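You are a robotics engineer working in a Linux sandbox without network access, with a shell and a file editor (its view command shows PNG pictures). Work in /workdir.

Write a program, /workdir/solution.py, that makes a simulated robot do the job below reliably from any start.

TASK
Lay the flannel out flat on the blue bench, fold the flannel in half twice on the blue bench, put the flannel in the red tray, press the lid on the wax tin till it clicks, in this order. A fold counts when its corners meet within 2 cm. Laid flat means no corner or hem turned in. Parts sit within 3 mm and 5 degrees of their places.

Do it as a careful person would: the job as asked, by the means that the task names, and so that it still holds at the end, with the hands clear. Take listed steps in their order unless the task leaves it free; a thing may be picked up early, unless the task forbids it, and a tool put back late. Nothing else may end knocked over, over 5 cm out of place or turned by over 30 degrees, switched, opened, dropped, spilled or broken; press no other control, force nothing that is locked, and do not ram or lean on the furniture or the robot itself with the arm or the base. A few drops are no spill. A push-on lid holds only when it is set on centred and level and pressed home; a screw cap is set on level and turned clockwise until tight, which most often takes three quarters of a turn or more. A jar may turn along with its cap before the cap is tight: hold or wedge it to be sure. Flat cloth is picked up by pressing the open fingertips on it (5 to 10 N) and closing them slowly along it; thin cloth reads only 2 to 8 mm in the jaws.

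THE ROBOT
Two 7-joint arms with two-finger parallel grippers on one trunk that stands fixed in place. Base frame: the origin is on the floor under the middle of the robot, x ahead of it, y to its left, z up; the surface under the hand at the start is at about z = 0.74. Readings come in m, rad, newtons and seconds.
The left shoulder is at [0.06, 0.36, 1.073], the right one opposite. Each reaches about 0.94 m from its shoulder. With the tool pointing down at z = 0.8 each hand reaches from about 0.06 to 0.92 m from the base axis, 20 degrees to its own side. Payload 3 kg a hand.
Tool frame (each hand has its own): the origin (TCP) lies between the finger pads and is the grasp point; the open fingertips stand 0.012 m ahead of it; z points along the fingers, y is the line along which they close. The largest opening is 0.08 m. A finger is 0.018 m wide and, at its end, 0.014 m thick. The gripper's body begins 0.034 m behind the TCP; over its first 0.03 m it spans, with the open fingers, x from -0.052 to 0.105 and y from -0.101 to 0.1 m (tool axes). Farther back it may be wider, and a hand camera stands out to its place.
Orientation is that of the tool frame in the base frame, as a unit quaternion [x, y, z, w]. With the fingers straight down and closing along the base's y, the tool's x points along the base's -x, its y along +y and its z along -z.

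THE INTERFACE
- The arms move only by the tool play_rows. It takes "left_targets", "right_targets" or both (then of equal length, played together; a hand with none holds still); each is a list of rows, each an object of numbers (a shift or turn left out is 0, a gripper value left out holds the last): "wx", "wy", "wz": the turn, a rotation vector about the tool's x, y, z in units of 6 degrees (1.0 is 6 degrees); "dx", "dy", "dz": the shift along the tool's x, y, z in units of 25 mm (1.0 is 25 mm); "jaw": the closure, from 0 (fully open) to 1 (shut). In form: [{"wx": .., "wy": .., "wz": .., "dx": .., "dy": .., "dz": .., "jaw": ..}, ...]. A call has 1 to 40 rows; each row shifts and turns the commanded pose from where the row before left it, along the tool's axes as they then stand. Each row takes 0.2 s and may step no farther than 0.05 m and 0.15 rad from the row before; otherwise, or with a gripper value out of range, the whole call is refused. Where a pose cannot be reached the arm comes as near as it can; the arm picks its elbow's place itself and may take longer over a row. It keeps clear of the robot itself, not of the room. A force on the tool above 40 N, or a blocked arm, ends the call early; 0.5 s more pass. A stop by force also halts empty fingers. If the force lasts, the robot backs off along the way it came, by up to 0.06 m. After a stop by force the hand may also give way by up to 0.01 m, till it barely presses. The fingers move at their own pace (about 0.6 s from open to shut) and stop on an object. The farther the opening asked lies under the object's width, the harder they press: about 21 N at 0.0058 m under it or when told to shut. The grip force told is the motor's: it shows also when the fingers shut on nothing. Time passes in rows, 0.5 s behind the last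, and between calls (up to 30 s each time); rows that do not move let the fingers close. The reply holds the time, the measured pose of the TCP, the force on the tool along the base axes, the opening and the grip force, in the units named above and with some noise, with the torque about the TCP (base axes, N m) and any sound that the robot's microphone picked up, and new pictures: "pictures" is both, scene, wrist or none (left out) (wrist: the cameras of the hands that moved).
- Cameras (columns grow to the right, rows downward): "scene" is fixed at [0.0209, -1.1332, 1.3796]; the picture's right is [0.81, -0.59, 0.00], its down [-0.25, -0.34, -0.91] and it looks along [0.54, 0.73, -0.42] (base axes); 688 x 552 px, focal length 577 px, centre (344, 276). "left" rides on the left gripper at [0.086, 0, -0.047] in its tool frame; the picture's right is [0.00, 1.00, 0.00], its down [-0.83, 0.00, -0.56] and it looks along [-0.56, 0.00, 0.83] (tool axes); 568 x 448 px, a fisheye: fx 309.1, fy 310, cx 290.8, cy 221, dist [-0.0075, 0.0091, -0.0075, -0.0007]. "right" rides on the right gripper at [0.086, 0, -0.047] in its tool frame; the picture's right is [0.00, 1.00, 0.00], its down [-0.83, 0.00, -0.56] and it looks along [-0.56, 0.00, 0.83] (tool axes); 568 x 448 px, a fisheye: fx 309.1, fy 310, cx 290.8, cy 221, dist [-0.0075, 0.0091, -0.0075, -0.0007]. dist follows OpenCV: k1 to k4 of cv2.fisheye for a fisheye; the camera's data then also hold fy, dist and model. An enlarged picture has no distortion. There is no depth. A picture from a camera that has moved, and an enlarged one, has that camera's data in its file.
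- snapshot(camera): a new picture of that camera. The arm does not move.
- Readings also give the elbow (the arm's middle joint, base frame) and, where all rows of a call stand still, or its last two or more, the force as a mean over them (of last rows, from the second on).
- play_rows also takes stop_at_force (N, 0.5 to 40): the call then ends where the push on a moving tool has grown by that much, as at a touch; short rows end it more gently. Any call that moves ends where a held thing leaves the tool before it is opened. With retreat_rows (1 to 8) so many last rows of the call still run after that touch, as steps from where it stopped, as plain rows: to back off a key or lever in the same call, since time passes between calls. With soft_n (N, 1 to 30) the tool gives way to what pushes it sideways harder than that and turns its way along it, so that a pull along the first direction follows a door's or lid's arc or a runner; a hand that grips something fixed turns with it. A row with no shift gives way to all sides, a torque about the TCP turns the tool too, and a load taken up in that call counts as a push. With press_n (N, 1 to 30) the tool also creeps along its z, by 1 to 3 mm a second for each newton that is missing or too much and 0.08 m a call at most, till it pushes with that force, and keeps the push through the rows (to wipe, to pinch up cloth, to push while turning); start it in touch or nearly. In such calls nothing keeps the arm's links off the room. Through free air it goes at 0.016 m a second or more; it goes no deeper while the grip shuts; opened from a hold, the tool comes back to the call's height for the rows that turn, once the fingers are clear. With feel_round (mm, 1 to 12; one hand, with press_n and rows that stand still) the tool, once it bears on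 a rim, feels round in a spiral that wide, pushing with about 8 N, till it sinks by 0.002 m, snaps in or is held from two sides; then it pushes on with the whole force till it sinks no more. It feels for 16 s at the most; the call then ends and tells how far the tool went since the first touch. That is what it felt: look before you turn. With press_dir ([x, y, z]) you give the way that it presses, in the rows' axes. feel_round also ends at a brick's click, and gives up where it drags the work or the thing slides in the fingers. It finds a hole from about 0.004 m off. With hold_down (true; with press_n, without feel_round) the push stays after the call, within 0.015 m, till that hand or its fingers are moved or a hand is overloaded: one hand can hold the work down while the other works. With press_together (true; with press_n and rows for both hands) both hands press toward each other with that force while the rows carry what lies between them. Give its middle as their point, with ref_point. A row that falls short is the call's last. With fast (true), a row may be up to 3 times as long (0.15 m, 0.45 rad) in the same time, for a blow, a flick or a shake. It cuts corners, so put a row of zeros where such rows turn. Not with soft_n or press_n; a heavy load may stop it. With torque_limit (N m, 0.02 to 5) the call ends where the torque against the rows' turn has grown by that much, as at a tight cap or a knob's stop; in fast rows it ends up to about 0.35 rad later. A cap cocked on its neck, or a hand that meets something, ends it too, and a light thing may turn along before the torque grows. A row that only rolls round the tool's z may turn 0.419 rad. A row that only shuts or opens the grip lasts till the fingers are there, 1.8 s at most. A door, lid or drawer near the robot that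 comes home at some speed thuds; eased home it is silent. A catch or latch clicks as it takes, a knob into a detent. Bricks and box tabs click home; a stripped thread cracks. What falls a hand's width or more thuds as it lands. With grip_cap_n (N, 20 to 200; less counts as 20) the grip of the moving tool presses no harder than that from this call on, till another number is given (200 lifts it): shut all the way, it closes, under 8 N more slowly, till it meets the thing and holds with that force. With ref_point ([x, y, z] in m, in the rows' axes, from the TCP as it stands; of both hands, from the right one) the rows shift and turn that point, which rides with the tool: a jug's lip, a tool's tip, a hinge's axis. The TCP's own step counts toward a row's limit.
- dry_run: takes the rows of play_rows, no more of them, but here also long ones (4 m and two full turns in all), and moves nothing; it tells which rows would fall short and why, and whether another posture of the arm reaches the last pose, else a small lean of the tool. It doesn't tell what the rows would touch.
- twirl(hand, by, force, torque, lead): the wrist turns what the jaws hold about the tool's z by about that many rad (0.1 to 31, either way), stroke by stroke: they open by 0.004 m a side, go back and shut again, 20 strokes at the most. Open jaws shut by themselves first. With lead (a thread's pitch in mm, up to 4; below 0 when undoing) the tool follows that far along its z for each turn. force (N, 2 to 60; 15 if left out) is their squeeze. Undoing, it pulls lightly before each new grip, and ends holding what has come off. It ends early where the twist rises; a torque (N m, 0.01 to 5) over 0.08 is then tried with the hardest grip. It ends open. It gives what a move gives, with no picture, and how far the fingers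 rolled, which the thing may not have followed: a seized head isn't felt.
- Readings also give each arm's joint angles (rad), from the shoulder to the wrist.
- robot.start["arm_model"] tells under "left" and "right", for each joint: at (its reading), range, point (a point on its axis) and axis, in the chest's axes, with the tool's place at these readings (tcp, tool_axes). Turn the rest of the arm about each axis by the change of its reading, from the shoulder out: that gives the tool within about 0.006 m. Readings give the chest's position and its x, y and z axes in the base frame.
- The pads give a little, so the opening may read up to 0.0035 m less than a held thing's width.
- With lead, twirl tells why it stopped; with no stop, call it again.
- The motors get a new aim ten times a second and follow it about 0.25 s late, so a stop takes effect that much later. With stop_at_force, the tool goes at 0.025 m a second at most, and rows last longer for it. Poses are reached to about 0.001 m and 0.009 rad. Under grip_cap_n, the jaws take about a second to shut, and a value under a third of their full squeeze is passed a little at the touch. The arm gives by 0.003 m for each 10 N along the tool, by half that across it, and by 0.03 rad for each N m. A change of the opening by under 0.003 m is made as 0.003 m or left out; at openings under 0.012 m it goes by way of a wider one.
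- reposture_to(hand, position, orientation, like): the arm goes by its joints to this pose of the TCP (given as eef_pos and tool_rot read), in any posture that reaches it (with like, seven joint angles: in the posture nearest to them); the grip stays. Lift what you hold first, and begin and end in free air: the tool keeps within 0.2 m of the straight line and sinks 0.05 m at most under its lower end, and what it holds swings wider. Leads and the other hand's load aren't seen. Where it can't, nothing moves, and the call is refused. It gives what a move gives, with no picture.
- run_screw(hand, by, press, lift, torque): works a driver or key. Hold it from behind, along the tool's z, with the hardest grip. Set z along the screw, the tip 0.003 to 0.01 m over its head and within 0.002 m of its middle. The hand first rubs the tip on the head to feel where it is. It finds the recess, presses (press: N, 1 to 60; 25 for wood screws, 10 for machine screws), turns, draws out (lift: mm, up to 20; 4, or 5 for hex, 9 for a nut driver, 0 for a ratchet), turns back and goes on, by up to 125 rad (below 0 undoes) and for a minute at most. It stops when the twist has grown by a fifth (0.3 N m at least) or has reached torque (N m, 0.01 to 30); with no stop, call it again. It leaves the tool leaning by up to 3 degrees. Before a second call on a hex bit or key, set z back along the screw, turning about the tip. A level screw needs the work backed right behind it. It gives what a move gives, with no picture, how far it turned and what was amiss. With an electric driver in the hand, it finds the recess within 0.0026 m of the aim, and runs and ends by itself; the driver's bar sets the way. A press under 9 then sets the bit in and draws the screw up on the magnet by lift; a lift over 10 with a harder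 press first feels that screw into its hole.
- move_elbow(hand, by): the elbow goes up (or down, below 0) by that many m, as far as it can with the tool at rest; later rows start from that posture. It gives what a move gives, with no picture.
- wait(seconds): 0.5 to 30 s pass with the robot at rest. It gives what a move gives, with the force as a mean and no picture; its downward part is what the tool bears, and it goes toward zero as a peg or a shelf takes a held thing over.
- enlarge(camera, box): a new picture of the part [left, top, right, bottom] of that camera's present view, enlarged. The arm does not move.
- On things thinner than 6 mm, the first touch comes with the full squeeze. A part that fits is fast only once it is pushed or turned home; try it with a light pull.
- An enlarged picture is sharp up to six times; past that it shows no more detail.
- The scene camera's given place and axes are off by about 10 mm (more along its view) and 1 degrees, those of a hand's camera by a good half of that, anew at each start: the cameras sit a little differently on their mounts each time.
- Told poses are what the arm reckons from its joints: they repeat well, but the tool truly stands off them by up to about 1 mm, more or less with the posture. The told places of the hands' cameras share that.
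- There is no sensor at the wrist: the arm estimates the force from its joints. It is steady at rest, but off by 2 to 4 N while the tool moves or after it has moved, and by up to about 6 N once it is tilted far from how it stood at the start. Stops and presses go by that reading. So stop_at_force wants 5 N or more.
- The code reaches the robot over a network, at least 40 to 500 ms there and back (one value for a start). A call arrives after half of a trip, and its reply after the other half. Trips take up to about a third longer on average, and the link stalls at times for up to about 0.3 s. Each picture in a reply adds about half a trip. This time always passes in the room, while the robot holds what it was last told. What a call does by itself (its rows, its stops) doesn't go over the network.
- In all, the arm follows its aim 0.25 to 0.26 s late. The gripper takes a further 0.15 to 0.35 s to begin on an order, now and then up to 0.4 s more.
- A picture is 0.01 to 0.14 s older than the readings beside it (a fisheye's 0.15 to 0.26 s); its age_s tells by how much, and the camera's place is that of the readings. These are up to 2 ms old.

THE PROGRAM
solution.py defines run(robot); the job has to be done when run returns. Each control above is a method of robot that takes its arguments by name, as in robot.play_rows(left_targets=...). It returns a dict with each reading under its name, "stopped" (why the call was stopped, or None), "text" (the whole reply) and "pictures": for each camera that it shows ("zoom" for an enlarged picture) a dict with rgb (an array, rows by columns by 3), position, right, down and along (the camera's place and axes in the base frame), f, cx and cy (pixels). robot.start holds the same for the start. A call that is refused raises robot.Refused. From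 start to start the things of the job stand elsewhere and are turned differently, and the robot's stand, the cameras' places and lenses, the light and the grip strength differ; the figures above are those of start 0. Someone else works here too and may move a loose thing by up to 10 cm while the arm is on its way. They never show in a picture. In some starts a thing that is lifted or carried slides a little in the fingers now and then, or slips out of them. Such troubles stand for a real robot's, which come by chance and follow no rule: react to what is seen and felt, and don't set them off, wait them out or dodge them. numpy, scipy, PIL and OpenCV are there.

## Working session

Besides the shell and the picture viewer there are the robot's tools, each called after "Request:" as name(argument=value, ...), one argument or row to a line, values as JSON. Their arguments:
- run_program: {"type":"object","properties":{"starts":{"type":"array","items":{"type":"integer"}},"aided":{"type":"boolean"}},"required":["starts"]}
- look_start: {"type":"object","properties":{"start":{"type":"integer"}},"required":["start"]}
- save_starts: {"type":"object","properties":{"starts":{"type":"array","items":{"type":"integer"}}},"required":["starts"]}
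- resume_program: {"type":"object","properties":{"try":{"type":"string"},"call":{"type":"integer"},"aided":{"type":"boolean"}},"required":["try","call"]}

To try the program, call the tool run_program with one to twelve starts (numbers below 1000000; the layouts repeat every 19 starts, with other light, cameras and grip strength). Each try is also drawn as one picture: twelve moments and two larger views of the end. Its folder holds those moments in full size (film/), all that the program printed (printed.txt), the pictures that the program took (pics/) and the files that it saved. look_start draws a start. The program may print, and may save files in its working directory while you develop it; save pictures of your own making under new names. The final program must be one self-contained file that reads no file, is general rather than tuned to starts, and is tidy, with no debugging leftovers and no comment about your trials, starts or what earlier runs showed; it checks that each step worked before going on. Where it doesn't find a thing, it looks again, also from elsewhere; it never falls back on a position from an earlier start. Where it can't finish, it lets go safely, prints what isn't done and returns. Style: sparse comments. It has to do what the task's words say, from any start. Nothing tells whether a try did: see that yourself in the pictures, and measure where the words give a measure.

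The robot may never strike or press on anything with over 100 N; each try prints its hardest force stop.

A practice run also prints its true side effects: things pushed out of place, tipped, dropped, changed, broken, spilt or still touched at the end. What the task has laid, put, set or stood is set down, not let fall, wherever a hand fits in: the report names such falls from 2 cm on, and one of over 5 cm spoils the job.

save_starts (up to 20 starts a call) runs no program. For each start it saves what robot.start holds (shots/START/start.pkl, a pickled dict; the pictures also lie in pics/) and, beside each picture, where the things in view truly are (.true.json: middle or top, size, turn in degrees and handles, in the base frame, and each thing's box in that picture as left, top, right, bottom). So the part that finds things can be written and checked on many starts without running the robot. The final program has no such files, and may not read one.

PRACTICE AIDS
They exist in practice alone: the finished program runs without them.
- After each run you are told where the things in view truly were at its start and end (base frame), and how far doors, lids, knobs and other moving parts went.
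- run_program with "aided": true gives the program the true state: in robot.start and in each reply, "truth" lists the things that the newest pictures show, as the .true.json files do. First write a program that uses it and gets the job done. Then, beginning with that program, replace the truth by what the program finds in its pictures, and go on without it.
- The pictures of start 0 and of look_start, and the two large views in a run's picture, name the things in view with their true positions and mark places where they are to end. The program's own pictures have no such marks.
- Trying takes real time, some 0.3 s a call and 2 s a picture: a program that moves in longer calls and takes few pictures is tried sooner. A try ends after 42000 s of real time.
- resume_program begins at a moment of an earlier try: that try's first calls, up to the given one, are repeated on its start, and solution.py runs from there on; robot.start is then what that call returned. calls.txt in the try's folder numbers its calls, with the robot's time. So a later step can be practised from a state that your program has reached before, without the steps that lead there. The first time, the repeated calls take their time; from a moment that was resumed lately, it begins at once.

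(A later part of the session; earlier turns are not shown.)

```bash
cd /workdir; cat src/d_plan*
```

```text
# ---------------------------------------------------------------- planning

# A grasp is a spot and the direction along which the fingers close. It lies this far from an edge
# that runs beside the fingers, and this far from one that the outer finger stands on.
BESIDE, BEYOND = 0.012, PINCH / 2 + 0.0105
# A corner that is pinched may stay turned in, so the fingers keep this much farther off.
SPARED = 0.03
# A corner that falls this far short of its place is turned in.
BLUNT = 0.0135


class Bench:
    """What is known of the bench: its near edge and where the tray, the tin and the lid stand."""

    grid = Grid([0.2, -0.78], [1.02, 0.52], 0.002)

    def __init__(self, edge):
        # The hands keep this side of far, for the wall behind the bench.
        self.edge, self.far = edge, edge + BENCH_DEPTH - 0.13
        self.tray = self.tin = self.lid = None

    def update(self, views):
        """Takes in new views; forgets the tray's place where they speak against it."""
        right_side = Grid([self.edge, -0.75], [0.92, 0.15], 0.002)
        for name, spot, height, least in (('lid', spot_lid, LID_HEIGHT, 0.06), ('tin', spot_tin, TIN_HEIGHT, 0.2)):
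            place, score = max((spot(v, right_side, BENCH + height) for v in views), key=lambda found: found[1])
            if score > least:
                setattr(self, name, place)
        self.update_tray(views)
        if self.tray:
            self.map_room()

    def update_tray(self, views):
        grid = Grid([self.edge, -0.3], [1.0, 0.6], 0.002)
        evidence = tray_evidence(views, grid)
        middle, turn, share = find_tray(evidence, grid)
        self.tray and log('TRAYFIT %.3f' % (share - evidence[self.to_tray(grid.xy) < 0].mean()))  # DBG
        if share > 0.85:
            self.tray = middle, turn
        elif self.tray and share > evidence[self.to_tray(grid.xy) < 0].mean() + 0.07:
            self.tray = None

    def map_room(self):
        """Maps the room for cloth on the bench, and for fingers, which also fit into the tray."""
        to_tray = self.to_tray(self.grid.xy)
        small = [norm(self.grid.xy - p) - LID_RADIUS for p in (self.tin, self.lid) if p is not None]
        self.room = np.minimum.reduce([to_tray] + small)
        self.finger_room = np.minimum.reduce([np.abs(to_tray + 0.007) - 0.007, self.grid.xy[..., 0] - self.edge + 0.005] + small)

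    def to_tray(self, xy):
        middle, turn = self.tray
        d = np.abs((xy - middle) @ heading(np.array([turn, turn + 90])).T) - TRAY_SIZE / 2
        return norm(np.maximum(d, 0)) + np.minimum(d.max(-1), 0)

    def fingers_fit(self, p):
        tips = p[:2] + np.outer(np.linspace(-1, 1, 5), (PINCH / 2 + 0.008) * heading(p[3] + 90))
        return self.grid.read(self.finger_room, tips).min() > 0.014

    def in_reach(self, poses):
        return all(p[0] < self.far and spare_reach(h, p[:2], p[2], leaning(h, p)[4]) > 0 for h, p in poses.items())

    def free_line(self, hand):
        """The start and the end of a long free strip for one hand to draw the flannel along and two to take it up from."""
        middles = Grid([self.edge + 0.08, -0.3], [self.edge + 0.36, 0.1], 0.02).xy.reshape(-1, 1, 1, 1, 2)
        along = np.outer([0.26, 0.32, 0.38, 0.44], np.linspace(-0.5, 0.5, 9))[..., None]
        spots = (middles + along * heading(np.arange(0, 360, 10))[:, None, None]).reshape(-1, 9, 2)
        start, end = spots[:, 0], spots[:, -1]
        near, far = (end + back * unit(start - end) for back in (0.03, 0.21))
        room = np.minimum(self.grid.read(self.room, spots), spots[..., 0] - self.edge).min(1)
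        later = np.max([np.min([spare_reach('left', a, TOUCH), spare_reach('right', b, TOUCH), arm_gap(a, b) - 0.13], 0)
                        for a, b in ((near, far), (far, near))], 0)
        above = np.max([spare_reach(hand, start, HANG, lean) for lean in (-30, 0, 30)], 0)
        spare = np.min([spare_reach(hand, end, TOUCH), above, later, self.far - spots[..., 0].max(1)], 0)
        astray = norm((near + far) / 2 - [self.edge + 0.2, -0.08])
        best = np.argmax(5 * norm(end - start) + ease(room - 0.04, 0.025) + ease(spare, 0.02) - 5 * astray)
        return start[best], end[best]

    def sites(self, pair, size, turns, way, then, lead, run_up, low):
        """Where to let go of a piece that is dragged along way * heading(turn), as pairs, the best first.

        size is the piece's length and width, lead how far it reaches ahead of the hands; then are
        the spots (behind the hands, to their left) that the left and the right hand are likely to
        pinch next, and low is the stretch about the end of their way along which the fingers are low.
        """
        length, width = size
        middles = Grid([self.edge, -0.45], [min(0.84, self.far - 0.01), 0.12], 0.006).xy.reshape(-1, 2)
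        across = np.linspace(-width / 2, width / 2, 10)
        piece = np.array([(u, v) for u in np.linspace(lead - length, lead, 10) for v in across])
        trail = np.array([(lead - length - u, v) for u in np.arange(0.025, run_up + 0.01, 0.025) for v in across])
        fingers = []
        for hand, yaw in zip(HANDS, pair.yaws):
            outward = SIDE[hand] * (pair.span + pair.slack() * np.array([0, 1])) / 2
            fingers += [(u, v) + t * heading(yaw + 90) for u in np.linspace(*low, 6) for v in outward for t in (-0.031, 0, 0.031)]
        found = []
        for turn in turns:
            axes = np.array([way * heading(turn), heading(turn + 90)])
            last = np.outer([1, -1], (pair.span + pair.slack()) / 2 * axes[1])
            spare, later = (np.min([spare_reach(h, middles + p, TOUCH) for h, p in zip(HANDS, spots)], 0)
                            for spots in (last, np.array(then) * [-1, 1] @ axes))
            for hand in HANDS:
                start = middles - (length + 0.05) * axes[0] + SIDE[hand] * pair.span / 2 * axes[1]
                above = np.max([spare_reach(hand, start, TOUCH + length, lean) for lean in (-30, 0, 30)], 0)
                later = np.min([later, above, self.far - start[:, 0]], 0)
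            ok = np.flatnonzero(spare > 0.002)
            spots = middles[ok, None] + np.array(fingers) @ axes
            ok = ok[np.minimum(self.grid.read(self.room, spots), spots[..., 0] - self.edge + 0.02).min(1) > 0.013]
            if not len(ok):
                continue
            spots = middles[ok, None] + piece @ axes
            room = np.minimum(self.grid.read(self.room, spots), spots[..., 0] - self.edge - 0.008)
            swept = self.grid.read(self.room, middles[ok, None] + trail @ axes).min(1)
            score = (ease(room.min(1), 0.012) + np.minimum(room, 0).sum(1) / 0.05 + 0.5 * ease(swept, 0.012) + np.minimum(swept, 0) / 0.003
                     + 0.3 * ease(spare[ok], 0.015) + 0.3 * ease(later[ok], 0.015)
                     - 0.004 * abs(turn) - 1.5 * spots[..., 0].min(1) - 0.8 * np.abs(middles[ok, 1]))
            k = np.argmax(score)
            found.append((score[k], pair.but(middle=middles[ok[k]], turn=turn)))
            found[-1][1].__class__.told = {**getattr(Pair, 'told', {}), turn: (score[k], middles[ok[k]], turn, way, pair.span, 'room', room[k].min(), swept[k], 'spare', spare[ok[k]], later[ok[k]])}  # DBG
        [log('SITE', *[a if isinstance(a, str) else np.round(a, 3) for a in Pair.told[p.turn]]) for _, p in sorted(found, key=lambda site: -site[0])[:1]]  # DBG
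        return [site for _, site in sorted(found, key=lambda site: -site[0])]

    def fitting(self, cloth, *grasps):
        """The pair that takes two grasps, if the arms can."""
        poses = sorted((pose(spot, TOUCH, bearing(closing) - 90) for spot, closing in grasps), key=lambda p: -p[1])
        if not all(cloth.under(p) > 0.004 and self.fingers_fit(p) for p in poses):
            return None
        for order in (poses, poses[::-1]):
            pair = Pair.of(*order)
            # Each camera points away from the other hand, or at the robot.
            pair.yaws = wrap(pair.yaws + [70, -70], 180) - [70, -70]
            if (all(spare_reach(h, p[:2], TOUCH) > 0.001 for h, p in zip(HANDS, order))
                    and pair.clear() and pair.but(span=pair.span - 0.8 * pair.slack()).clear()):
                return pair
        return None


def ease(margin, scale):
    """Rises with a margin and levels off at 0 once there is plenty of it."""
    x = margin / scale
    return np.where(x > 0, -np.exp(-np.abs(x)), x - 1)


def corner_grasps(tip, way):
    """The grasps at a corner that close along and across the hem that runs the given way."""
    hem, side = tip.arms[way], tip.arms[-way]
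    start = tip.point + hem * SPARED
    return (start + hem * BEYOND + side * BESIDE, hem), (start + hem * BESIDE + side * BEYOND, side)


def edge_grasps(cloth, index):
    """The grasps at a point of the outline that close along and across it."""
    point, along = (a[index % len(a)] for a in (cloth.line, cloth.along))
    inward = heading(bearing(along) + 90)
    return (point + inward * BESIDE, along), (point + inward * BEYOND, inward)


def whole_hem_holds(cloth):
    """Holds at two clean corners with a hem between them, as (merit, grasp, other grasp)."""
    corners = [tip for tip in cloth.tips if tip.square]
    for tip, end, way in product(corners, corners, (-1, 1)):
        run, length = cloth.hem(tip, way), (end.index - tip.index) * way % len(cloth.line)
        if length < run + 15 and abs(length / 1000 - CLOTH) < 0.03:
            merit = 1.0 - 200 * (tip.wavy + end.wavy) + min(run, 330) / 1000
            for (i, a), (j, b) in product(enumerate(corner_grasps(tip, way)), enumerate(corner_grasps(end, -way))):
                yield merit - (0.4 if i != j else 0.1 * (1 - i)), a, b


def hem_holds(cloth):
    """Holds on a straight stretch of the outline that runs from a tip; a clean corner is best."""
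    for tip, way in product(cloth.tips, (-1, 1)):
        for length in range(min(cloth.hem(tip, way), 330) - 45, 170, -10):
            stretch = cloth.line[(tip.index + way * np.arange(20, length + 20)) % len(cloth.line)]
            if tip.square:
                first, merit = corner_grasps(tip, way), min(cloth.hem(tip, -way), 100) / 2000
            elif to_segment(stretch, stretch[0], stretch[-1]).max() < 0.008:
                first, merit = (edge_grasps(cloth, tip.index + way * 55)[0], edge_grasps(cloth, tip.index + way * 40)[1]), -0.08
            else:
                continue
            for a, b, bonus in zip(first, edge_grasps(cloth, tip.index + way * length), (0, 0.03)):
                yield merit + bonus + length / 1000, a, b


def rim_grasps(cloth):
    """Grasps just inside the outline, as (merit, grasp); best where it lies low, as a single layer does, and at corners."""
    ends = [(t.index, 0.05 if t.square else 0.02) for t in cloth.tips] + [(k, 0) for k in range(0, len(cloth.line), 40)]
    inside = cloth.grid.xy[::2, ::2][cloth.depth[::2, ::2] > 0.009]
    corners = np.array([t.point for t in cloth.tips if t.square]).reshape(-1, 2)
    for k, bonus in ends:
        near = inside[norm(inside - cloth.line[k]) < 0.075]
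        for closing in heading(np.arange(0, 180, 30)):
            tips = near[:, None] + np.outer([-1, 1], (PINCH / 2 + 0.003) * closing)
            spared = (norm(tips[:, :, None] - corners) > SPARED + 0.008).all((1, 2))
            fit = near[spared & (cloth.grid.read(cloth.depth, tips).min(1) > 0.009)]
            if len(fit):
                away = norm(fit - cloth.line[k])
                spot = fit[away.argmin()]
                yield bonus - away.min() - 4 * cloth.height_near(spot), (spot, closing)


def rim_holds(cloth):
    """Holds well apart on the rim; on a wide footprint, both on one side of it."""
    grasps = list(rim_grasps(cloth))
    for i, (merit, a) in enumerate(grasps):
        for other, b in grasps[:i]:
            apart = norm(a[0] - b[0])
            if 0.13 < apart < 0.36:
                athwart = max(cloth.grid.read(cloth.depth, (a[0] + b[0]) / 2) - 0.04, 0) * (cloth.area > 0.49 * CLOTH ** 2)
                yield 0.6 * min(apart, 0.28) + merit + other - 4 * athwart, a, b


def folded(cloth, folds):
    """The footprint's corners, a long side first, if it is that of the flannel laid flat and folded so many times."""
    corners, stray = cloth.quad()
    sides = norm(np.roll(corners, -1, 0) - corners)
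    first = int(sides[1::2].sum() > sides[::2].sum())
    corners, sides = np.roll(corners, -first, 0), np.roll(sides, -first)
    blunt = max(norm(cloth.line - c).min() for c in corners)
    off = sides - CLOTH * np.tile([(1, 1), (1, 0.5), (0.5, 0.5)][folds], 2)
    skew = abs(norm(corners[0] - corners[2]) - norm(corners[1] - corners[3]))
    log('SHAPE', folds, 'off', off, 'stray %.4f blunt %.4f skew %.4f area %.3f' % (stray, blunt, skew, cloth.area / CLOTH ** 2), corners.round(3).tolist())  # DBG
    fine = -0.016 < off.min() and off.max() < 0.012 and stray < 0.0115 and skew < 0.025 and blunt < BLUNT
    return corners if fine else None


def corner_fault(cloth, corners):
    """How far the worst corner is turned in, going by its own hems and by the whole outline."""
    faults = [(cloth.curl(c)[0] + norm(cloth.line - c).min()) / 2 for c in corners]
    log('CORNERS', np.array(faults), np.array([cloth.curl(c)[1] for c in corners]))  # DBG
    return max(faults)


def turned_corner(cloth):
    """Where a corner belongs that is turned in a little, on a flannel that else lies flat."""
    corners, stray = cloth.quad()
    blunt = np.array([norm(cloth.line - c).min() for c in corners])
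    square = np.abs(norm(np.roll(corners, -1, 0) - corners) - CLOTH).max() < 0.025
    if square and stray < 0.025 and BLUNT < blunt.max() < 0.03:
        return corners[blunt.argmax()]
```

```bash
cd /workdir; sed -n 1,330p src/e_job*
```

```text
# ---------------------------------------------------------------- looking round

class Cell:
    """The robot at its bench: moves the empty hands about and keeps track of what stands where."""

    def __init__(self, robot):
        self.arms = Arms(robot)
        self.mounts = dict.fromkeys(HANDS)
        self.bench = None
        self.spot = np.array([0.55, -0.11])

    def views(self, reply):
        return [View(reply['pictures'][h], h, self.mounts[h]) for h in HANDS if h in reply['pictures']]

    def route(self, pair, z):
        """The empty hands' way to a pair, by way of a wider span where they would meet."""
        now, height = self.arms.pair(), self.arms.height()
        path, safe = [], max(height, HOVER)
        if min(self.arms.place(h)[2] for h in HANDS) < HOVER - 0.01:
            path.append(now.at(safe))
        direct = now.sweep(pair, safe, z)
        if min(body_gap(*poses.values()) for poses in direct) > min(0.02, pair.gap() - 0.001):
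            return path + direct
        first, second = (p.but(span=max(p.span, 0.27)) for p in (now, pair))
        return path + now.sweep(first, safe, safe) + first.sweep(second, safe, z) + second.sweep(pair, z, z)

    def look(self, pair, z=LOOK, opening=PINCH):
        for tries_left in (2, 1, 0):
            reply = self.arms.move(*self.route(pair, z), rest=1, opening=opening, pictures='wrist')
            if not (reply['stopped'] and tries_left):
                break
            self.arms.part()
        return self.views(reply if reply['pictures'] else self.arms.stay(HANDS, 1, pictures='wrist'))

    def begin(self):
        views = self.views(self.arms.state)
        views += self.look(Pair([0.40, -0.1], 0, 0.56, [0, 0]), 1.12)
        views += self.look(Pair(self.spot, 0, 0.3, [-90, 90]))
        self.mounts = calibrate(views)
        self.bench = Bench(near_edge(views[2:4], views[4:]))
        self.bench.update(views[2:])
        self.find_things()
        log('BENCH', self.bench.edge, self.bench.tray, self.bench.tin, self.bench.lid)  # DBG
        pickle.dump((self.mounts, BENCH, self.bench.edge, self.bench.tray, self.bench.tin, self.bench.lid), open('cal.pkl', 'wb'))  # DBG

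    def find_things(self):
        bench = self.bench
        for x, y in ((0.40, -0.1), (0.55, -0.15), (0.45, 0.0), (0.5, -0.25)):
            if all(thing is not None for thing in (bench.tray, bench.tin, bench.lid)):
                return
            bench.update(self.look(Pair([x, y], 0, 0.6, [0, 0]), 1.14))
        if bench.tray is None:
            raise GiveUp('the tray is not to be seen')

    def survey(self, thickness=0.002):
        """The flannel as it lies, seen whole from above."""
        for shift in ((0, 0), (0, 0), (0, 0.15), (0, -0.3), (-0.12, 0.15), (0.2, 0)):
            self.spot = np.clip(self.spot + shift, [0.4, -0.3], [0.62, 0.25])
            views = self.look(Pair(self.spot, 0, 0.3, [-90, 90]))
            self.bench.update(views)
            if self.bench.tray is None:
                self.find_things()
            cloth = Cloth(views, BENCH + thickness, self.bench.tin)
            if cloth.area > 0.003:
                self.spot = cloth.middle
                if cloth.whole:
                    self.arms.elbows_out()
                    return cloth
        raise GiveUp('the flannel is not to be seen whole')


# ---------------------------------------------------------------- the flannel

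LOOSE, FLAT, HALF, QUARTER, STOWED = range(-1, 4)
RIM, HEM, WHOLE_HEM = range(3)
STEPS = ('laying the flannel flat', 'the first fold', 'the second fold', 'putting it in the tray', 'pressing the lid on')
ROUNDS = 40
# Where the hands pull the hanging flannel taut.
LEVEL, SPREAD_HEIGHT = dict(middle=[0.55, -0.1], turn=0), TOUCH + 0.37
# The jaws' openings for taking up a middle line and a crease.
FOLD_PINCH, SWEEP = 0.037, 0.046
# How far the fingers keep from a crease and from a stack of hems.
CREASE, STACK = 0.0055, 0.02


class Flannel:
    def __init__(self, cell):
        self.cell, self.arms, self.bench = cell, cell.arms, cell.bench
        self.stage = LOOSE
        self.last_hold = self.last_line = self.crease = self.hem_hand = None
        self.may_repeat = self.stuck = self.wiped = self.pinched = self.lifted = False
        self.doubled = self.crumpled = self.curled = 0
        self.missed = []
        self.one_layer = self.alarm = None

    # Handling

    def press(self, hands, force):
        """Presses the fingertips down till they sink no farther."""
        arms = self.arms
        for _ in range(6):
            before = {h: arms.place(h)[2] for h in hands}
            arms.stay(hands, 3, press_n=force)
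            if all(z - arms.place(h)[2] < 0.0006 and arms.force(h)[2] > 0.4 * force for h, z in before.items()):
                break

    def touch_down(self, poses, force):
        self.arms.move(poses, step=0.005, stop_at_force=9)
        self.press(poses, force)

    def reach_down(self, pair, hands, force):
        """From above a pair's place, sets the fingertips on the cloth."""
        reply = self.arms.move(*({h: pair.at(TOUCH + z)[h] for h in hands} for z in (0.04, 0.02, 0.012)))
        if not reply['stopped']:
            self.touch_down({h: pair.at(TOUCH)[h] for h in hands}, force)
        if reply['stopped'] or max(self.arms.place(h)[2] for h in hands) > TOUCH + 0.018:
            self.missed += [pair.at(0)[h][:2] for h in hands]
            raise Mishap('something is in the way of the fingers')

    def hover(self, pair, cloth, opening):
        views = self.cell.look(pair, HOVER, opening)
        # A tall heap can look moved from close by, so the same lie is not doubted twice.
        doubted = self.alarm is not None and norm(cloth.middle - self.alarm) < 0.003
        if not (doubted or cloth.still_there(views, 0.018 if self.stage == LOOSE else 0.007)):
            self.alarm = cloth.middle
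            raise Mishap('the flannel has moved')

    def narrowed(self, pair):
        """The pair drawn in by as much as its pinches will take up."""
        return pair.but(span=pair.span - min(pair.slack(), max(pair.gap() - 0.014, 0)))

    def approach(self, pair):
        return self.cell.route(pair, HOVER) + [pair.at(TOUCH), self.narrowed(pair).at(TOUCH)]

    def shut_along(self, hands, force):
        """Closes the pressed fingertips slowly along the cloth; returns the hands that stay empty."""
        arms = self.arms
        for _ in range(3):
            if min(arms.force(h)[2] for h in hands) < force / 2:
                self.press(hands, force)
            steps = int(max(map(arms.width, hands)) / 0.007)
            rows = {h: [dict(jaw=closure(o * (o > 0.016))) for o in np.linspace(arms.width(h), 0, steps + 2)[1:]] for h in hands}
            if not arms.play(rows, grip_cap_n=20)['stopped']:
                break
        return [h for h in hands if h not in self.holding()]

    def pinch(self, pair, cloth, hands=HANDS, force=7, opening=PINCH):
        """Presses the open fingertips on the cloth and takes it up; returns the pair at which they hold it."""
        arms, spots = self.arms, pair.at(0)
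        self.hover(pair, cloth, opening)
        self.reach_down(pair, hands, force)
        if len(hands) == 2:
            pair = self.narrowed(pair)
            arms.slide(pair.at(0), force)
        empty = self.shut_along(hands, force)
        # A miss may have shifted the cloth, so a middle line is not pinched again blindly.
        for _ in range(2):
            if empty and self.stage == LOOSE:
                log('AGAIN', empty)  # DBG
                arms.move({h: pair.at(TOUCH + 0.015)[h] for h in empty})
                arms.jaws(empty, opening)
                self.touch_down({h: pair.at(TOUCH)[h] for h in empty}, force + 2)
                empty = self.shut_along(empty, force + 2)
        self.pinched = len(empty) < len(hands)
        arms.move({h: pair.at(TOUCH + 0.025)[h] for h in hands})
        empty = [h for h in hands if h not in self.holding()]
        if empty:
            self.missed += [spots[h][:2] for h in empty]
            raise Mishap('a pinch has missed')
        return pair

    def grip_crease(self, hands):
        """Shuts the jaws; fails where a stiff bit of crease props them open, for then the inner layer would drop out."""
        self.arms.jaws(hands, 0, grip_cap_n=20)
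        return max(map(self.arms.width, hands)) < 0.009

    def pinch_layers(self, pair, cloth):
        """One hand lifts the crease, which raises an arch in both open hems; the other takes that arch."""
        arms = self.arms
        first, second = sorted(HANDS, key=lambda h: -pair.at(0)[h][:2] @ self.crease)

        def heights(*z):
            give = max(z[0] ** 2 - 0.06 ** 2, 0) / 0.4
            spans = pair.but(span=pair.span - 2 * give), pair
            return {h: p.at(TOUCH + z)[h] for h, p, z in zip((first, second), spans, z)}

        self.hem_hand = second
        self.pinch(pair, cloth, [first], 8)
        log('FIRST', arms.width(first), self.one_layer)  # DBG
        arms.move(heights(0.04, 0.015))
        for z in (0.055, 0.07, 0.085, 0.1):
            arms.move(heights(z, 0.015), step=0.02)
            view, = self.cell.views(arms.stay([second], 1, pictures='wrist'))
            if arch_depth(view, arms.pose(second)) > 0.022:
                break
        arms.play({second: [dict(jaw=closure(o)) for o in (0.038, 0.031, 0.024, 0.017, 0.0105, 0.0105, 0.0105)]}, grip_cap_n=200)
        # Pressing down with the jaws not quite shut seats the outer layer on the inner one.
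        arms.move(heights(0.012, 0.01), step=0.02)
        arms.move(heights(0.003, 0.003), step=0.005, stop_at_force=9)
        self.press([second], 6)
        if not self.grip_crease([second]):
            raise Mishap('the hems are wedged in the jaws')
        self.carry(heights(0.06, 0.06))
        log('LAYERS', first, arms.width(first), arms.width(second), self.one_layer)  # DBG
        if arms.width(second) < 1.3 * self.one_layer:
            raise Mishap('the lower layer has stayed behind')

    def holding(self):
        return [h for h in HANDS if 0.0012 < self.arms.width(h) < 0.015]

    def carry(self, *path, **options):
        reply = self.arms.move(*path, **options)
        self.lifted |= max(p[2] for p in path[-1].values()) > TOUCH + 0.07
        if not set(path[0]) <= set(self.holding()):
            raise Mishap('a hand has lost the flannel')
        if reply['stopped'] and 'stop_at_force' not in options:
            raise Mishap(reply['stopped'])
        return reply

    def tighten(self, pair, z):
        """Widens the span till the cloth is taut; returns the pair at which it just is."""
        self.carry(pair.but(span=0.45).at(z), step=0.005, stop_at_force=6)
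        left, right = (self.arms.force(h)[:2] @ heading(pair.turn + 90) for h in HANDS)
        pull = max(right - left, 0) / 2
        log('TAUT', self.arms.pair().span, pull, 'was', pair.span)  # DBG
        return pair.but(span=max(self.arms.pair().span - 0.003 - min(pull / 700, 0.02), pair.span - 0.004))

    def track(self, end, way, profile):
        """(pair, z) on the way to a pair's place; the profile lists (distance to go, height)."""
        return [(end.but(middle=end.middle - way * heading(end.turn) * d), TOUCH + z) for d, z in profile]

    def to_edge(self, end):
        """How far back from a pair's place both hands are off the bench."""
        return (end.middle[0] - self.bench.edge + abs(heading(end.turn)[1]) * end.span / 2) / heading(end.turn)[0]

    def path(self, pair, z, track):
        return pair.sweep(track[0][0], z, track[0][1]) + [p.at(z) for p, z in track[1:]]

    def lay(self, track, step):
        """Drags the hanging cloth down along a track."""
        self.carry(*self.path(self.arms.pair(), self.arms.height(), track[:1]), rest=3)
        self.stage > LOOSE and self.arms.stay(HANDS, 1, pictures='wrist')  # DBG
        self.carry(*(p.at(z) for p, z in track[1:]), step=step)
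        self.stage > LOOSE and self.arms.stay(HANDS, 1, pictures='wrist')  # DBG

    def leave_crease(self, ahead, tip_over):
        """Opens the leading fingers alone; tipping the crease over with the others evens the layers out."""
        arms = self.arms
        arms.jaws_beside(HANDS, 0.03, -ahead)
        start = {h: arms.pose(h) for h in HANDS}
        if tip_over:
            arms.move(*({h: p + np.r_[d * ahead, z, 0, 0] for h, p in start.items()} for d, z in ((0.012, 0), (0.022, -0.008))),
                      step=0.006, stop_at_force=12)
        arms.move({h: arms.pose(h) + [0, 0, 0.06, 0, 0] for h in HANDS})

    def smooth_out(self, pair):
        """Lets go with the fingertips pressed down and slides them on, which draws the pinched ridges flat."""
        self.arms.jaws(HANDS, 0.013)
        self.touch_down(self.arms.pair().at(TOUCH), 7)
        self.arms.jaws(HANDS, PINCH + 0.01)
        self.arms.slide(pair.at(0), 7)

    def lay_aside(self):
        """Lets the flannel hang from one hand and draws it out to a strip on a free part of the bench."""
        arms = self.arms
        hand = max(self.holding(), key=lambda h: arms.place(h)[0])
        free = HANDS[hand == 'left']
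        start, end = self.bench.free_line(hand)
        log('STRIP', hand, start, end)  # DBG
        self.cell.spot, self.last_hold, self.last_line = (start + end) / 2, None, None
        yaw, aside = easy_yaw(hand, self.cell.spot), np.array([0.36, 0.52 * SIDE[free]])
        arms.jaws([free], PINCH)
        for _ in range(3):
            arms.move({free: arms.above(free, HOVER + 0.05)}, {free: pose(aside, LOOK, easy_yaw(free, aside))})
            arms.move({hand: arms.above(hand, HANG - 0.1)}, {hand: pose(start, HANG, yaw)}, rest=2)
            if norm(arms.place(hand)[:2] - start) < 0.06:
                arms.move({hand: pose(end + 0.02 * unit(start - end), TOUCH + 0.04, yaw)}, {hand: pose(end, TOUCH + 0.015, yaw)}, step=0.035)
            if not self.holding() or arms.place(hand)[2] < TOUCH + 0.045:
                return
            arms.part()
        if arms.place(hand)[0] < self.bench.edge + 0.08:
            raise GiveUp('the arms are blocked')

    def let_go(self):
        """Sets down what the hands still hold."""
        arms = self.arms
        if self.holding() and self.lifted:
            self.lay_aside()
        high = [h for h in self.holding() if arms.place(h)[2] > TOUCH + 0.02]
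        if high:
            arms.move({h: np.r_[arms.place(h)[:2], TOUCH + 0.012, arms.pose(h)[3], 0] for h in high}, stop_at_force=12)
        if min(map(arms.width, HANDS)) < PINCH - 0.005:
            arms.jaws(HANDS, PINCH)

    # Spreading

    def fresh(self, spot):
        return all(norm(spot - miss) > 0.018 for miss in self.missed[-6:])

    def holds(self, cloth):
        """Holds as (kind, whether it was held last, grasp, other grasp), the best first."""
        found = [(merit - 1, RIM, a, b) for merit, a, b in rim_holds(cloth)]
        if cloth.area > 0.25 * CLOTH ** 2:
            found += [(merit, HEM, a, b) for merit, a, b in hem_holds(cloth)]
            found += [(merit, WHOLE_HEM, a, b) for merit, a, b in whole_hem_holds(cloth)]
        ranked = []
        for merit, kind, a, b in found:
            # The edge that was held last may be a fold; hems run from the point that hung lowest.
            away = 0.2
            if self.last_line is not None:
                first, second = self.last_line
                away = max(abs(cross(grasp[0] - first, unit(second - first))) for grasp in (a, b))
            again = away < 0.06
            repeat = self.may_repeat and kind == WHOLE_HEM and cloth.area > 0.88 * CLOTH ** 2
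            if self.fresh(a[0]) and self.fresh(b[0]) and (repeat or not again):
                # Close to a shoulder, the arm presses unsteadily.
                cramped = min(norm(grasp[0] - shoulder[:2]) for grasp in (a, b) for shoulder in SHOULDER.values()) < 0.38
                ranked.append((merit - 0.25 * again - 0.2 * cramped + 0.4 * away * (kind != WHOLE_HEM), kind, again, a, b))
        return [hold[1:] for hold in sorted(ranked, key=lambda hold: -hold[0])]

    def lifting(self, pair):
        return [pair.at(TOUCH + 0.06), pair.at(TOUCH + 0.12)] + pair.sweep(pair.but(**LEVEL), TOUCH + 0.12, SPREAD_HEIGHT)

    def choose_hold(self, cloth):
        """The best pair to pinch with that the arms can take, its kind and whether it was held last."""
        tried = []
        for kind, again, a, b in self.holds(cloth):
            pair = self.bench.fitting(cloth, a, b)
```

```bash
cd /workdir; sed -n 331,620p src/e_job*
```

```text
            if pair is None or len(tried) > 12 or any(pair.like(other) for other in tried):
                continue
            if self.arms.can(*self.approach(pair), *self.lifting(self.narrowed(pair))):
                log('HOLD', ('rim', 'hem', 'whole')[kind], 'again' * bool(again), a, b, pair.turn, pair.span, pair.yaws, 'h %.0f/%.0f' % tuple(1e3 * cloth.height_near(g[0]) for g in (a, b)))  # DBG
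                return pair, kind, again
            tried.append(pair)
        return None, None, False

    def shake_out(self, cloth):
        """Lifts the flannel with one hand, so that it falls open, and lays it down anew."""
        grasps = [grasp for _, grasp in sorted(rim_grasps(cloth), key=lambda found: -found[0]) if self.fresh(grasp[0])]
        for spot, closing in grasps:
            for hand in sorted(HANDS, key=lambda h: -spare_reach(h, spot, TOUCH)):
                yaws = [wrap(bearing(closing) - 90 + 70 * SIDE[h], 180) - 70 * SIDE[h] if h == hand else -90 * SIDE[h] for h in HANDS]
                pair = Pair(spot - [0, SIDE[hand] * 0.14], 0, 0.28, yaws)
                if spare_reach(hand, spot, TOUCH) > 0 and self.bench.fingers_fit(pair.at(0)[hand]) and pair.clear():
                    self.draw(cloth, pair)  # DBG
                    log('HOLD shake', hand)  # DBG
                    self.pinch(pair, cloth, [hand])
                    self.stuck, self.lifted = False, True
                    return self.let_go()
        raise GiveUp('the flannel is out of reach')

    def wipe(self, cloth, corner):
        """Holds the flannel down with one hand and wipes a corner outward with the other, if the arms can."""
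        arms, out = self.arms, unit(corner - cloth.middle)
        wiper, holder = HANDS if out[1] > 0 else HANDS[::-1]
        first, last = (Pair.of(*(pose(corner - out * (back if h == wiper else 0.26), 0, 0) for h in HANDS)).but(yaws=[-90, 90])
                       for back in (0.07, -0.005))
        if not (self.bench.in_reach(last.at(TOUCH)) and self.bench.grid.read(self.bench.room, corner) > 0.025
                and arms.can(*self.cell.route(first, HOVER), first.at(TOUCH), last.at(TOUCH))):
            return False
        self.draw(cloth, first)  # DBG
        log('HOLD wipe', corner)  # DBG
        self.wiped = True
        self.hover(first, cloth, 0.0)
        self.reach_down(first, HANDS, 7)
        arms.stay([holder], 4, press_n=16, hold_down=True)
        arms.slide({wiper: last.at(0)[wiper]}, 7)
        arms.move({wiper: last.at(TOUCH + 0.03)[wiper]})
        return True

    def spreading_track(self, end, way, over_edge):
        """Draws the hanging cloth over the bench's edge, or else lets it touch down with the longest run-up."""
        across = abs(np.sin(np.radians(end.yaws))).min()
        last = 0.02 + (GATHER + 0.01) * across
        landing = [(last + 0.02 - 0.028 * across, 0.035), (last, 0.008)]
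        to_edge = self.to_edge(end)
        if over_edge:
            gap = to_edge + 0.05
            return self.track(end, way, [(gap, 0.37), (gap, 0.25), (gap, 0.14), (gap - 0.05, 0.12), (gap - 0.15, 0.075)] + landing)
        for run_up in np.arange(0.48 if way < 0 else min(0.44, to_edge + 0.01), 0.2, -0.01):
            track = self.track(end, way, [(run_up, 0.325), (0.3 * run_up + 0.7 * last, 0.125)] + landing)
            if self.bench.in_reach(track[0][0].at(track[0][1])):
                break
        return track

    def spread(self, cloth):
        """Lifts the flannel with both hands, pulls it taut and lays it out behind them."""
        pair, kind, again = (None, None, False) if self.stuck else self.choose_hold(cloth)
        if pair is None:
            return self.shake_out(cloth)
        self.draw(cloth, pair)  # DBG
        # A hem is laid down with the same face up, or it would be turned over.
        way = 1 if kind == RIM else -int(np.sign((cloth.middle - pair.middle) @ heading(pair.turn)))
        over_edge = way > 0 and (kind != RIM or cloth.area > 0.62 * CLOTH ** 2)
        pair = self.pinch(pair, cloth)
        self.carry(*self.lifting(pair))
        level = self.tighten(pair.but(**LEVEL), SPREAD_HEIGHT)
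        lead = BESIDE + GATHER * abs(np.sin(np.radians(pair.yaws))).min()
        trailing = [(CLOTH - lead - BESIDE, s * 0.13) for s in (1, -1)]
        for end in (site for span in np.arange(level.span, 0.12, -0.04) for site in self.bench.sites(
                level.but(span=span), (CLOTH, CLOTH), [0, 4, -4, 8, -8, 13, -13, 19, -19], way, trailing, lead, 0.15, (-0.05, 0))):
            track = self.spreading_track(end, way, over_edge)
            if self.arms.can(*self.path(level, SPREAD_HEIGHT, track)):
                break
        else:
            raise Mishap('no room to spread the flannel')
        log('LAY way', way, 'edge' * bool(over_edge), end.middle, end.turn, 'from', track[0][0].middle)  # DBG
        self.lay(track, 0.03)
        if kind == RIM:
            self.arms.jaws(HANDS, PINCH)
        else:
            self.smooth_out(end.but(span=end.span + end.slack() + 0.006))
        self.cell.spot = end.middle - way * heading(end.turn) * 0.15
        self.last_hold, self.last_line = kind, [self.arms.place(h)[:2] for h in HANDS]
        self.may_repeat = kind == WHOLE_HEM and not again
        self.missed, self.wiped = [], False

    # Folding

    def folding_track(self, end):
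        """Drawn over the bench's edge, the layers stay taut and their corners come on last."""
        edge = self.to_edge(end)
        return self.track(end, 1, [(edge + 0.04, 0.2), (edge + 0.04, 0.125), (edge + 0.035, 0.06), (edge, 0.04),
                                   (edge - 0.05, 0.022), (edge - 0.1, 0.013), (0, 0.013)])

    def middle_holds(self, cloth, corners):
        """Pairs on a middle line of the piece, the best first."""
        middles = (corners + np.roll(corners, -1, 0)) / 2
        found = []
        for k in range(4) if self.stage == FLAT else (0, 2):
            ends = middles[k], middles[k - 2]
            inward = unit(ends[1] - ends[0])
            inside = [CREASE if self.stage == HALF and way @ self.crease < 0 else BESIDE for way in (inward, -inward)]
            pair = Pair.of(pose(ends[0] + inside[0] * inward, 0, 0), pose(ends[1] - inside[1] * inward, 0, 0)).but(yaws=[-90, 90])
            if abs(pair.turn) < 105 and self.bench.in_reach(pair.at(TOUCH)) and all(map(self.bench.fingers_fit, pair.at(0).values())):
                # This corner will lie on top in the end, where nothing keeps a curl down.
                top = corners[norm(corners - ends[0] + CLOTH / 2 * heading(pair.turn)).argmin()]
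                curl = sum(cloth.curl(top)) if self.stage == FLAT else 0
                found.append((max(curl, 0.008) + 3e-5 * abs(pair.turn + 10), pair))
        return [pair for _, pair in sorted(found, key=lambda hold: hold[0])]

    def plan_fold(self, cloth, corners):
        """The pair that takes the piece's middle line and the track along which it is laid down."""
        half = CLOTH / 2
        for pair in self.middle_holds(cloth, corners):
            if self.stage == FLAT:
                width, splays, then = CLOTH, (0,), [(0, 0), (half - 2 * BESIDE, 0)]
            else:
                width, splays, then = half, (9, 12), [(0, s * pair.span / 2) for s in (1, -1)]
            sites = self.bench.sites(pair, (half, width), [0, 4, -4], 1, then, 0.02, 0.4, (-0.15, 0.03))
            for self.arms.splay, end in product(splays, sites):
                track = self.folding_track(end)
                if self.arms.can(*self.approach(pair), pair.at(TOUCH + 0.2), *self.path(pair, TOUCH + 0.2, track)):
                    return pair, track
        self.arms.splay = 0
        return None, None

    def fold(self, cloth, corners):
        """Lifts the piece by its middle line, so that both halves hang together, and lays it down."""
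        pair, track = self.plan_fold(cloth, corners)
        if pair is None:
            self.stage = LOOSE
            return self.spread(cloth)
        self.draw(cloth, pair)  # DBG
        log('HOLD fold', self.stage, pair.middle, pair.turn, 'to', track[-1][0].middle, track[-1][0].turn)  # DBG
        if self.stage == FLAT:
            self.pinch(pair, cloth, HANDS, 8, FOLD_PINCH)
            self.one_layer = max(map(self.arms.width, HANDS))
        else:
            self.pinch_layers(pair, cloth)
        self.carry(pair.at(TOUCH + 0.2), step=0.035)
        self.lay(track, 0.02)
        end = track[-1][0]
        self.crease = heading(end.turn)
        self.leave_crease(self.crease, self.stage == FLAT)
        self.cell.spot = end.middle - self.crease * CLOTH / 4
        self.last_hold, self.last_line = None, [p[:2] for p in end.at(0).values()]

    # Stowing

    def tray_track(self, pair, shift):
        """Drawn over the tray's near rim, the layers stay taut; the fingers stop short of its far wall."""
        middle, turn = self.bench.tray
        end = pair.but(middle=middle + (0.168 - TRAY_SIZE / 2) * heading(turn) + shift * heading(turn + 90), turn=turn)
        return self.track(end, 1, [(0.203, 0.19), (0.203, 0.15), (0.168, 0.14), (0.128, 0.105), (0.088, 0.06),
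                                   (0.048, 0.04), (0.018, 0.022), (0, 0.017)])

    def plan_stow(self, corners):
        """The pair at both ends of the last crease, and the shift along the tray's rim that the arms can follow."""
        sides = np.roll(corners, -1, 0) - corners
        k = np.argmax(heading(bearing(sides) - 90) @ self.crease)
        turn = wrap(bearing(sides[k]) - 90)
        middle = corners[k] + sides[k] / 2 - CREASE * heading(turn) - SIDE[self.hem_hand] * (STACK - 0.009) / 2 * unit(sides[k])
        pair = Pair(middle, turn, norm(sides[k]) - STACK - 0.009, [-90, 90])
        for shift, self.arms.splay in product((0, -0.014) if all(map(self.bench.fingers_fit, pair.at(0).values())) else (), (6, 9, 12, 15)):
            track = self.tray_track(pair, shift)
            if self.arms.can(*self.approach(pair), pair.at(TOUCH + 0.19), *self.path(pair, TOUCH + 0.19, track)):
                return pair, shift
        raise GiveUp('the tray is out of reach')

    def take_crease(self, pair, cloth):
        """One finger of each hand holds the packet down while the other sweeps its last crease up."""
        arms, back = self.arms, -heading(pair.turn)
        self.hover(pair, cloth, SWEEP)
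        self.reach_down(pair, HANDS, 5)
        self.pinched = True
        arms.jaws_beside(HANDS, 0.018, back, 0.004)
        arms.stay(HANDS, 1, pictures='wrist')  # DBG
        arms.move({h: arms.pose(h) + [0, 0, 0.008, 0, 0] for h in HANDS})
        arms.jaws(HANDS, 0.0105)
        if not self.grip_crease(HANDS):
            arms.move(pair.at(TOUCH + 0.013), step=0.01)
            self.leave_crease(-back, True)
            self.pinched = False
            raise Mishap('the crease is wedged in the jaws')
        pair = pair.but(middle=arms.pair().middle)
        lift = [(0.003, 0.03), (0.03, 0.09), (0.08, 0.14), (0.1, 0.19)]
        self.carry(*(pair.but(middle=pair.middle + d * back).at(TOUCH + z) for d, z in lift), step=0.03)
        log('CREASE', arms.width('left'), arms.width('right'), self.one_layer)  # DBG

    def stow(self, cloth, corners):
        arms, bench = self.arms, self.bench
        bench.tray = None
        self.cell.find_things()
        pair, shift = self.plan_stow(corners)
        self.draw(cloth, pair)  # DBG
        log('HOLD stow', pair.middle, pair.turn, shift, arms.splay)  # DBG
        self.take_crease(pair, cloth)
        for _ in range(3):
            tray, track = bench.tray, self.tray_track(pair, shift)
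            reply = self.carry(*self.path(arms.pair(), arms.height(), track[:1]), rest=3, pictures='wrist')
            bench.update_tray(self.cell.views(reply))
            if bench.tray is None or norm(bench.tray[0] - tray[0]) < 0.015:
                break
        if bench.tray is None:
            raise Mishap('the tray has moved')
        self.carry(*(p.at(z) for p, z in track[1:]), step=0.02)
        arms.stay(HANDS, 1, pictures='wrist')  # DBG
        self.leave_crease(heading(tray[1]), True)
        self.cell.spot = tray[0]

    def assess(self, cloth):
        """How far the flannel has come, and its corners."""
        in_tray = self.bench.to_tray(cloth.line).max() < -0.003
        for stage in sorted({FLAT, max(self.stage, FLAT), self.stage + 1}, reverse=True):
            corners = folded(cloth, min(stage, QUARTER))
            if corners is None or in_tray != (stage == STOWED) or corners[:, 0].min() < self.bench.edge - 0.003:
                continue
            # A corner that stands up may keep its curl however often the flannel is laid anew.
            if stage == FLAT and corner_fault(cloth, corners) > 0.0078 + 0.0008 * self.curled:
                self.curled += 1
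                break
            return stage, corners
        return LOOSE, None

    def step(self, cloth, corners):
        if self.stage == QUARTER:
            self.stow(cloth, corners)
        elif self.stage > LOOSE:
            self.fold(cloth, corners)
        else:
            corner = None if self.wiped else turned_corner(cloth)
            if corner is None or not self.wipe(cloth, corner):
                self.spread(cloth)

    def take_stock(self, cloth):
        """Sets the stage, and notes when the layers cling together so that they have to be shaken apart."""
        self.stage, corners = self.assess(cloth)
        small = self.stage == LOOSE and cloth.area < 0.56 * CLOTH ** 2
        self.doubled = (self.doubled + (self.last_hold in (HEM, WHOLE_HEM))) * small
        self.crumpled = (self.crumpled + 1) * small
        if self.doubled > 2 or self.crumpled > 7:
            self.stuck, self.doubled, self.crumpled = True, 0, 0
        self.last_hold, self.pinched, self.lifted = None, False, False
        return corners

    def undone(self):
        return STEPS[self.stage + 1:]

    def do(self):
        for _ in range(ROUNDS):
            self.arms.splay = 0
            cloth = self.cell.survey(0.002 * max(1, self.stage + 2))
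            corners = self.take_stock(cloth)
            log('STAGE', self.stage, 'call', self.arms.count, 'area %.2f' % (cloth.area / CLOTH ** 2))  # DBG
            if self.stage == STOWED:
                self.draw(cloth)  # DBG
                return
            try:
                self.step(cloth, corners)
            except Mishap as mishap:
                log('MISHAP', mishap)  # DBG
                # The outline does not show whether the layers have shifted.
                if self.pinched:
                    self.stage = LOOSE
                self.let_go()
        cloth = self.cell.survey(); self.draw(cloth); folded(cloth, 0)  # DBG
        raise GiveUp('the flannel would not come right')

    def draw(self, cloth, pair=None):  # DBG
        self.drawn = getattr(self, 'drawn', 0) + 1  # DBG
        g = Grid([0.25, -0.48 + 0.17 * (self.stage == STOWED)], [0.9, 0.25 + 0.17 * (self.stage == STOWED)], 0.0013)  # DBG
        v = cloth.views[0]  # DBG
        im = g.warp(v, cloth.z, v.rgb)[0][..., ::-1].copy()  # DBG
        at = lambda p: tuple(int(round(a)) for a in g.cell(p))  # DBG
        [cv2.circle(im, at(p), 0, (0, 0, 0)) for p in cloth.line[::4]]  # DBG
        [cv2.putText(im, '%d' % t.angle, at(t.point), 0, 0.45, (0, 255, 0) if t.square else (255, 255, 255)) for t in cloth.tips]  # DBG
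        [cv2.line(im, *map(at, fingertips(p)), (0, 0, 255) if h == 'right' else (255, 0, 0), 2) for h, p in (pair.at(0).items() if pair else [])]  # DBG
        [cv2.drawMarker(im, at(np.array(p)), (255, 0, 255), cv2.MARKER_CROSS, 7) for p in self.arms.truth.get('flannel', {}).get('own_corners', [])]  # DBG
        cv2.imwrite('d%02d_%03d.png' % (self.drawn, self.arms.count), im)  # DBG
        log('STATE', self.drawn, 'call', self.arms.count, 'area %.2f' % (cloth.area / CLOTH ** 2), [(round(t.angle), round(t.blunt * 1e3, 1), round(t.wavy * 1e3, 2), t.square and (cloth.hem(t, -1), cloth.hem(t, 1))) for t in cloth.tips])  # DBG
```

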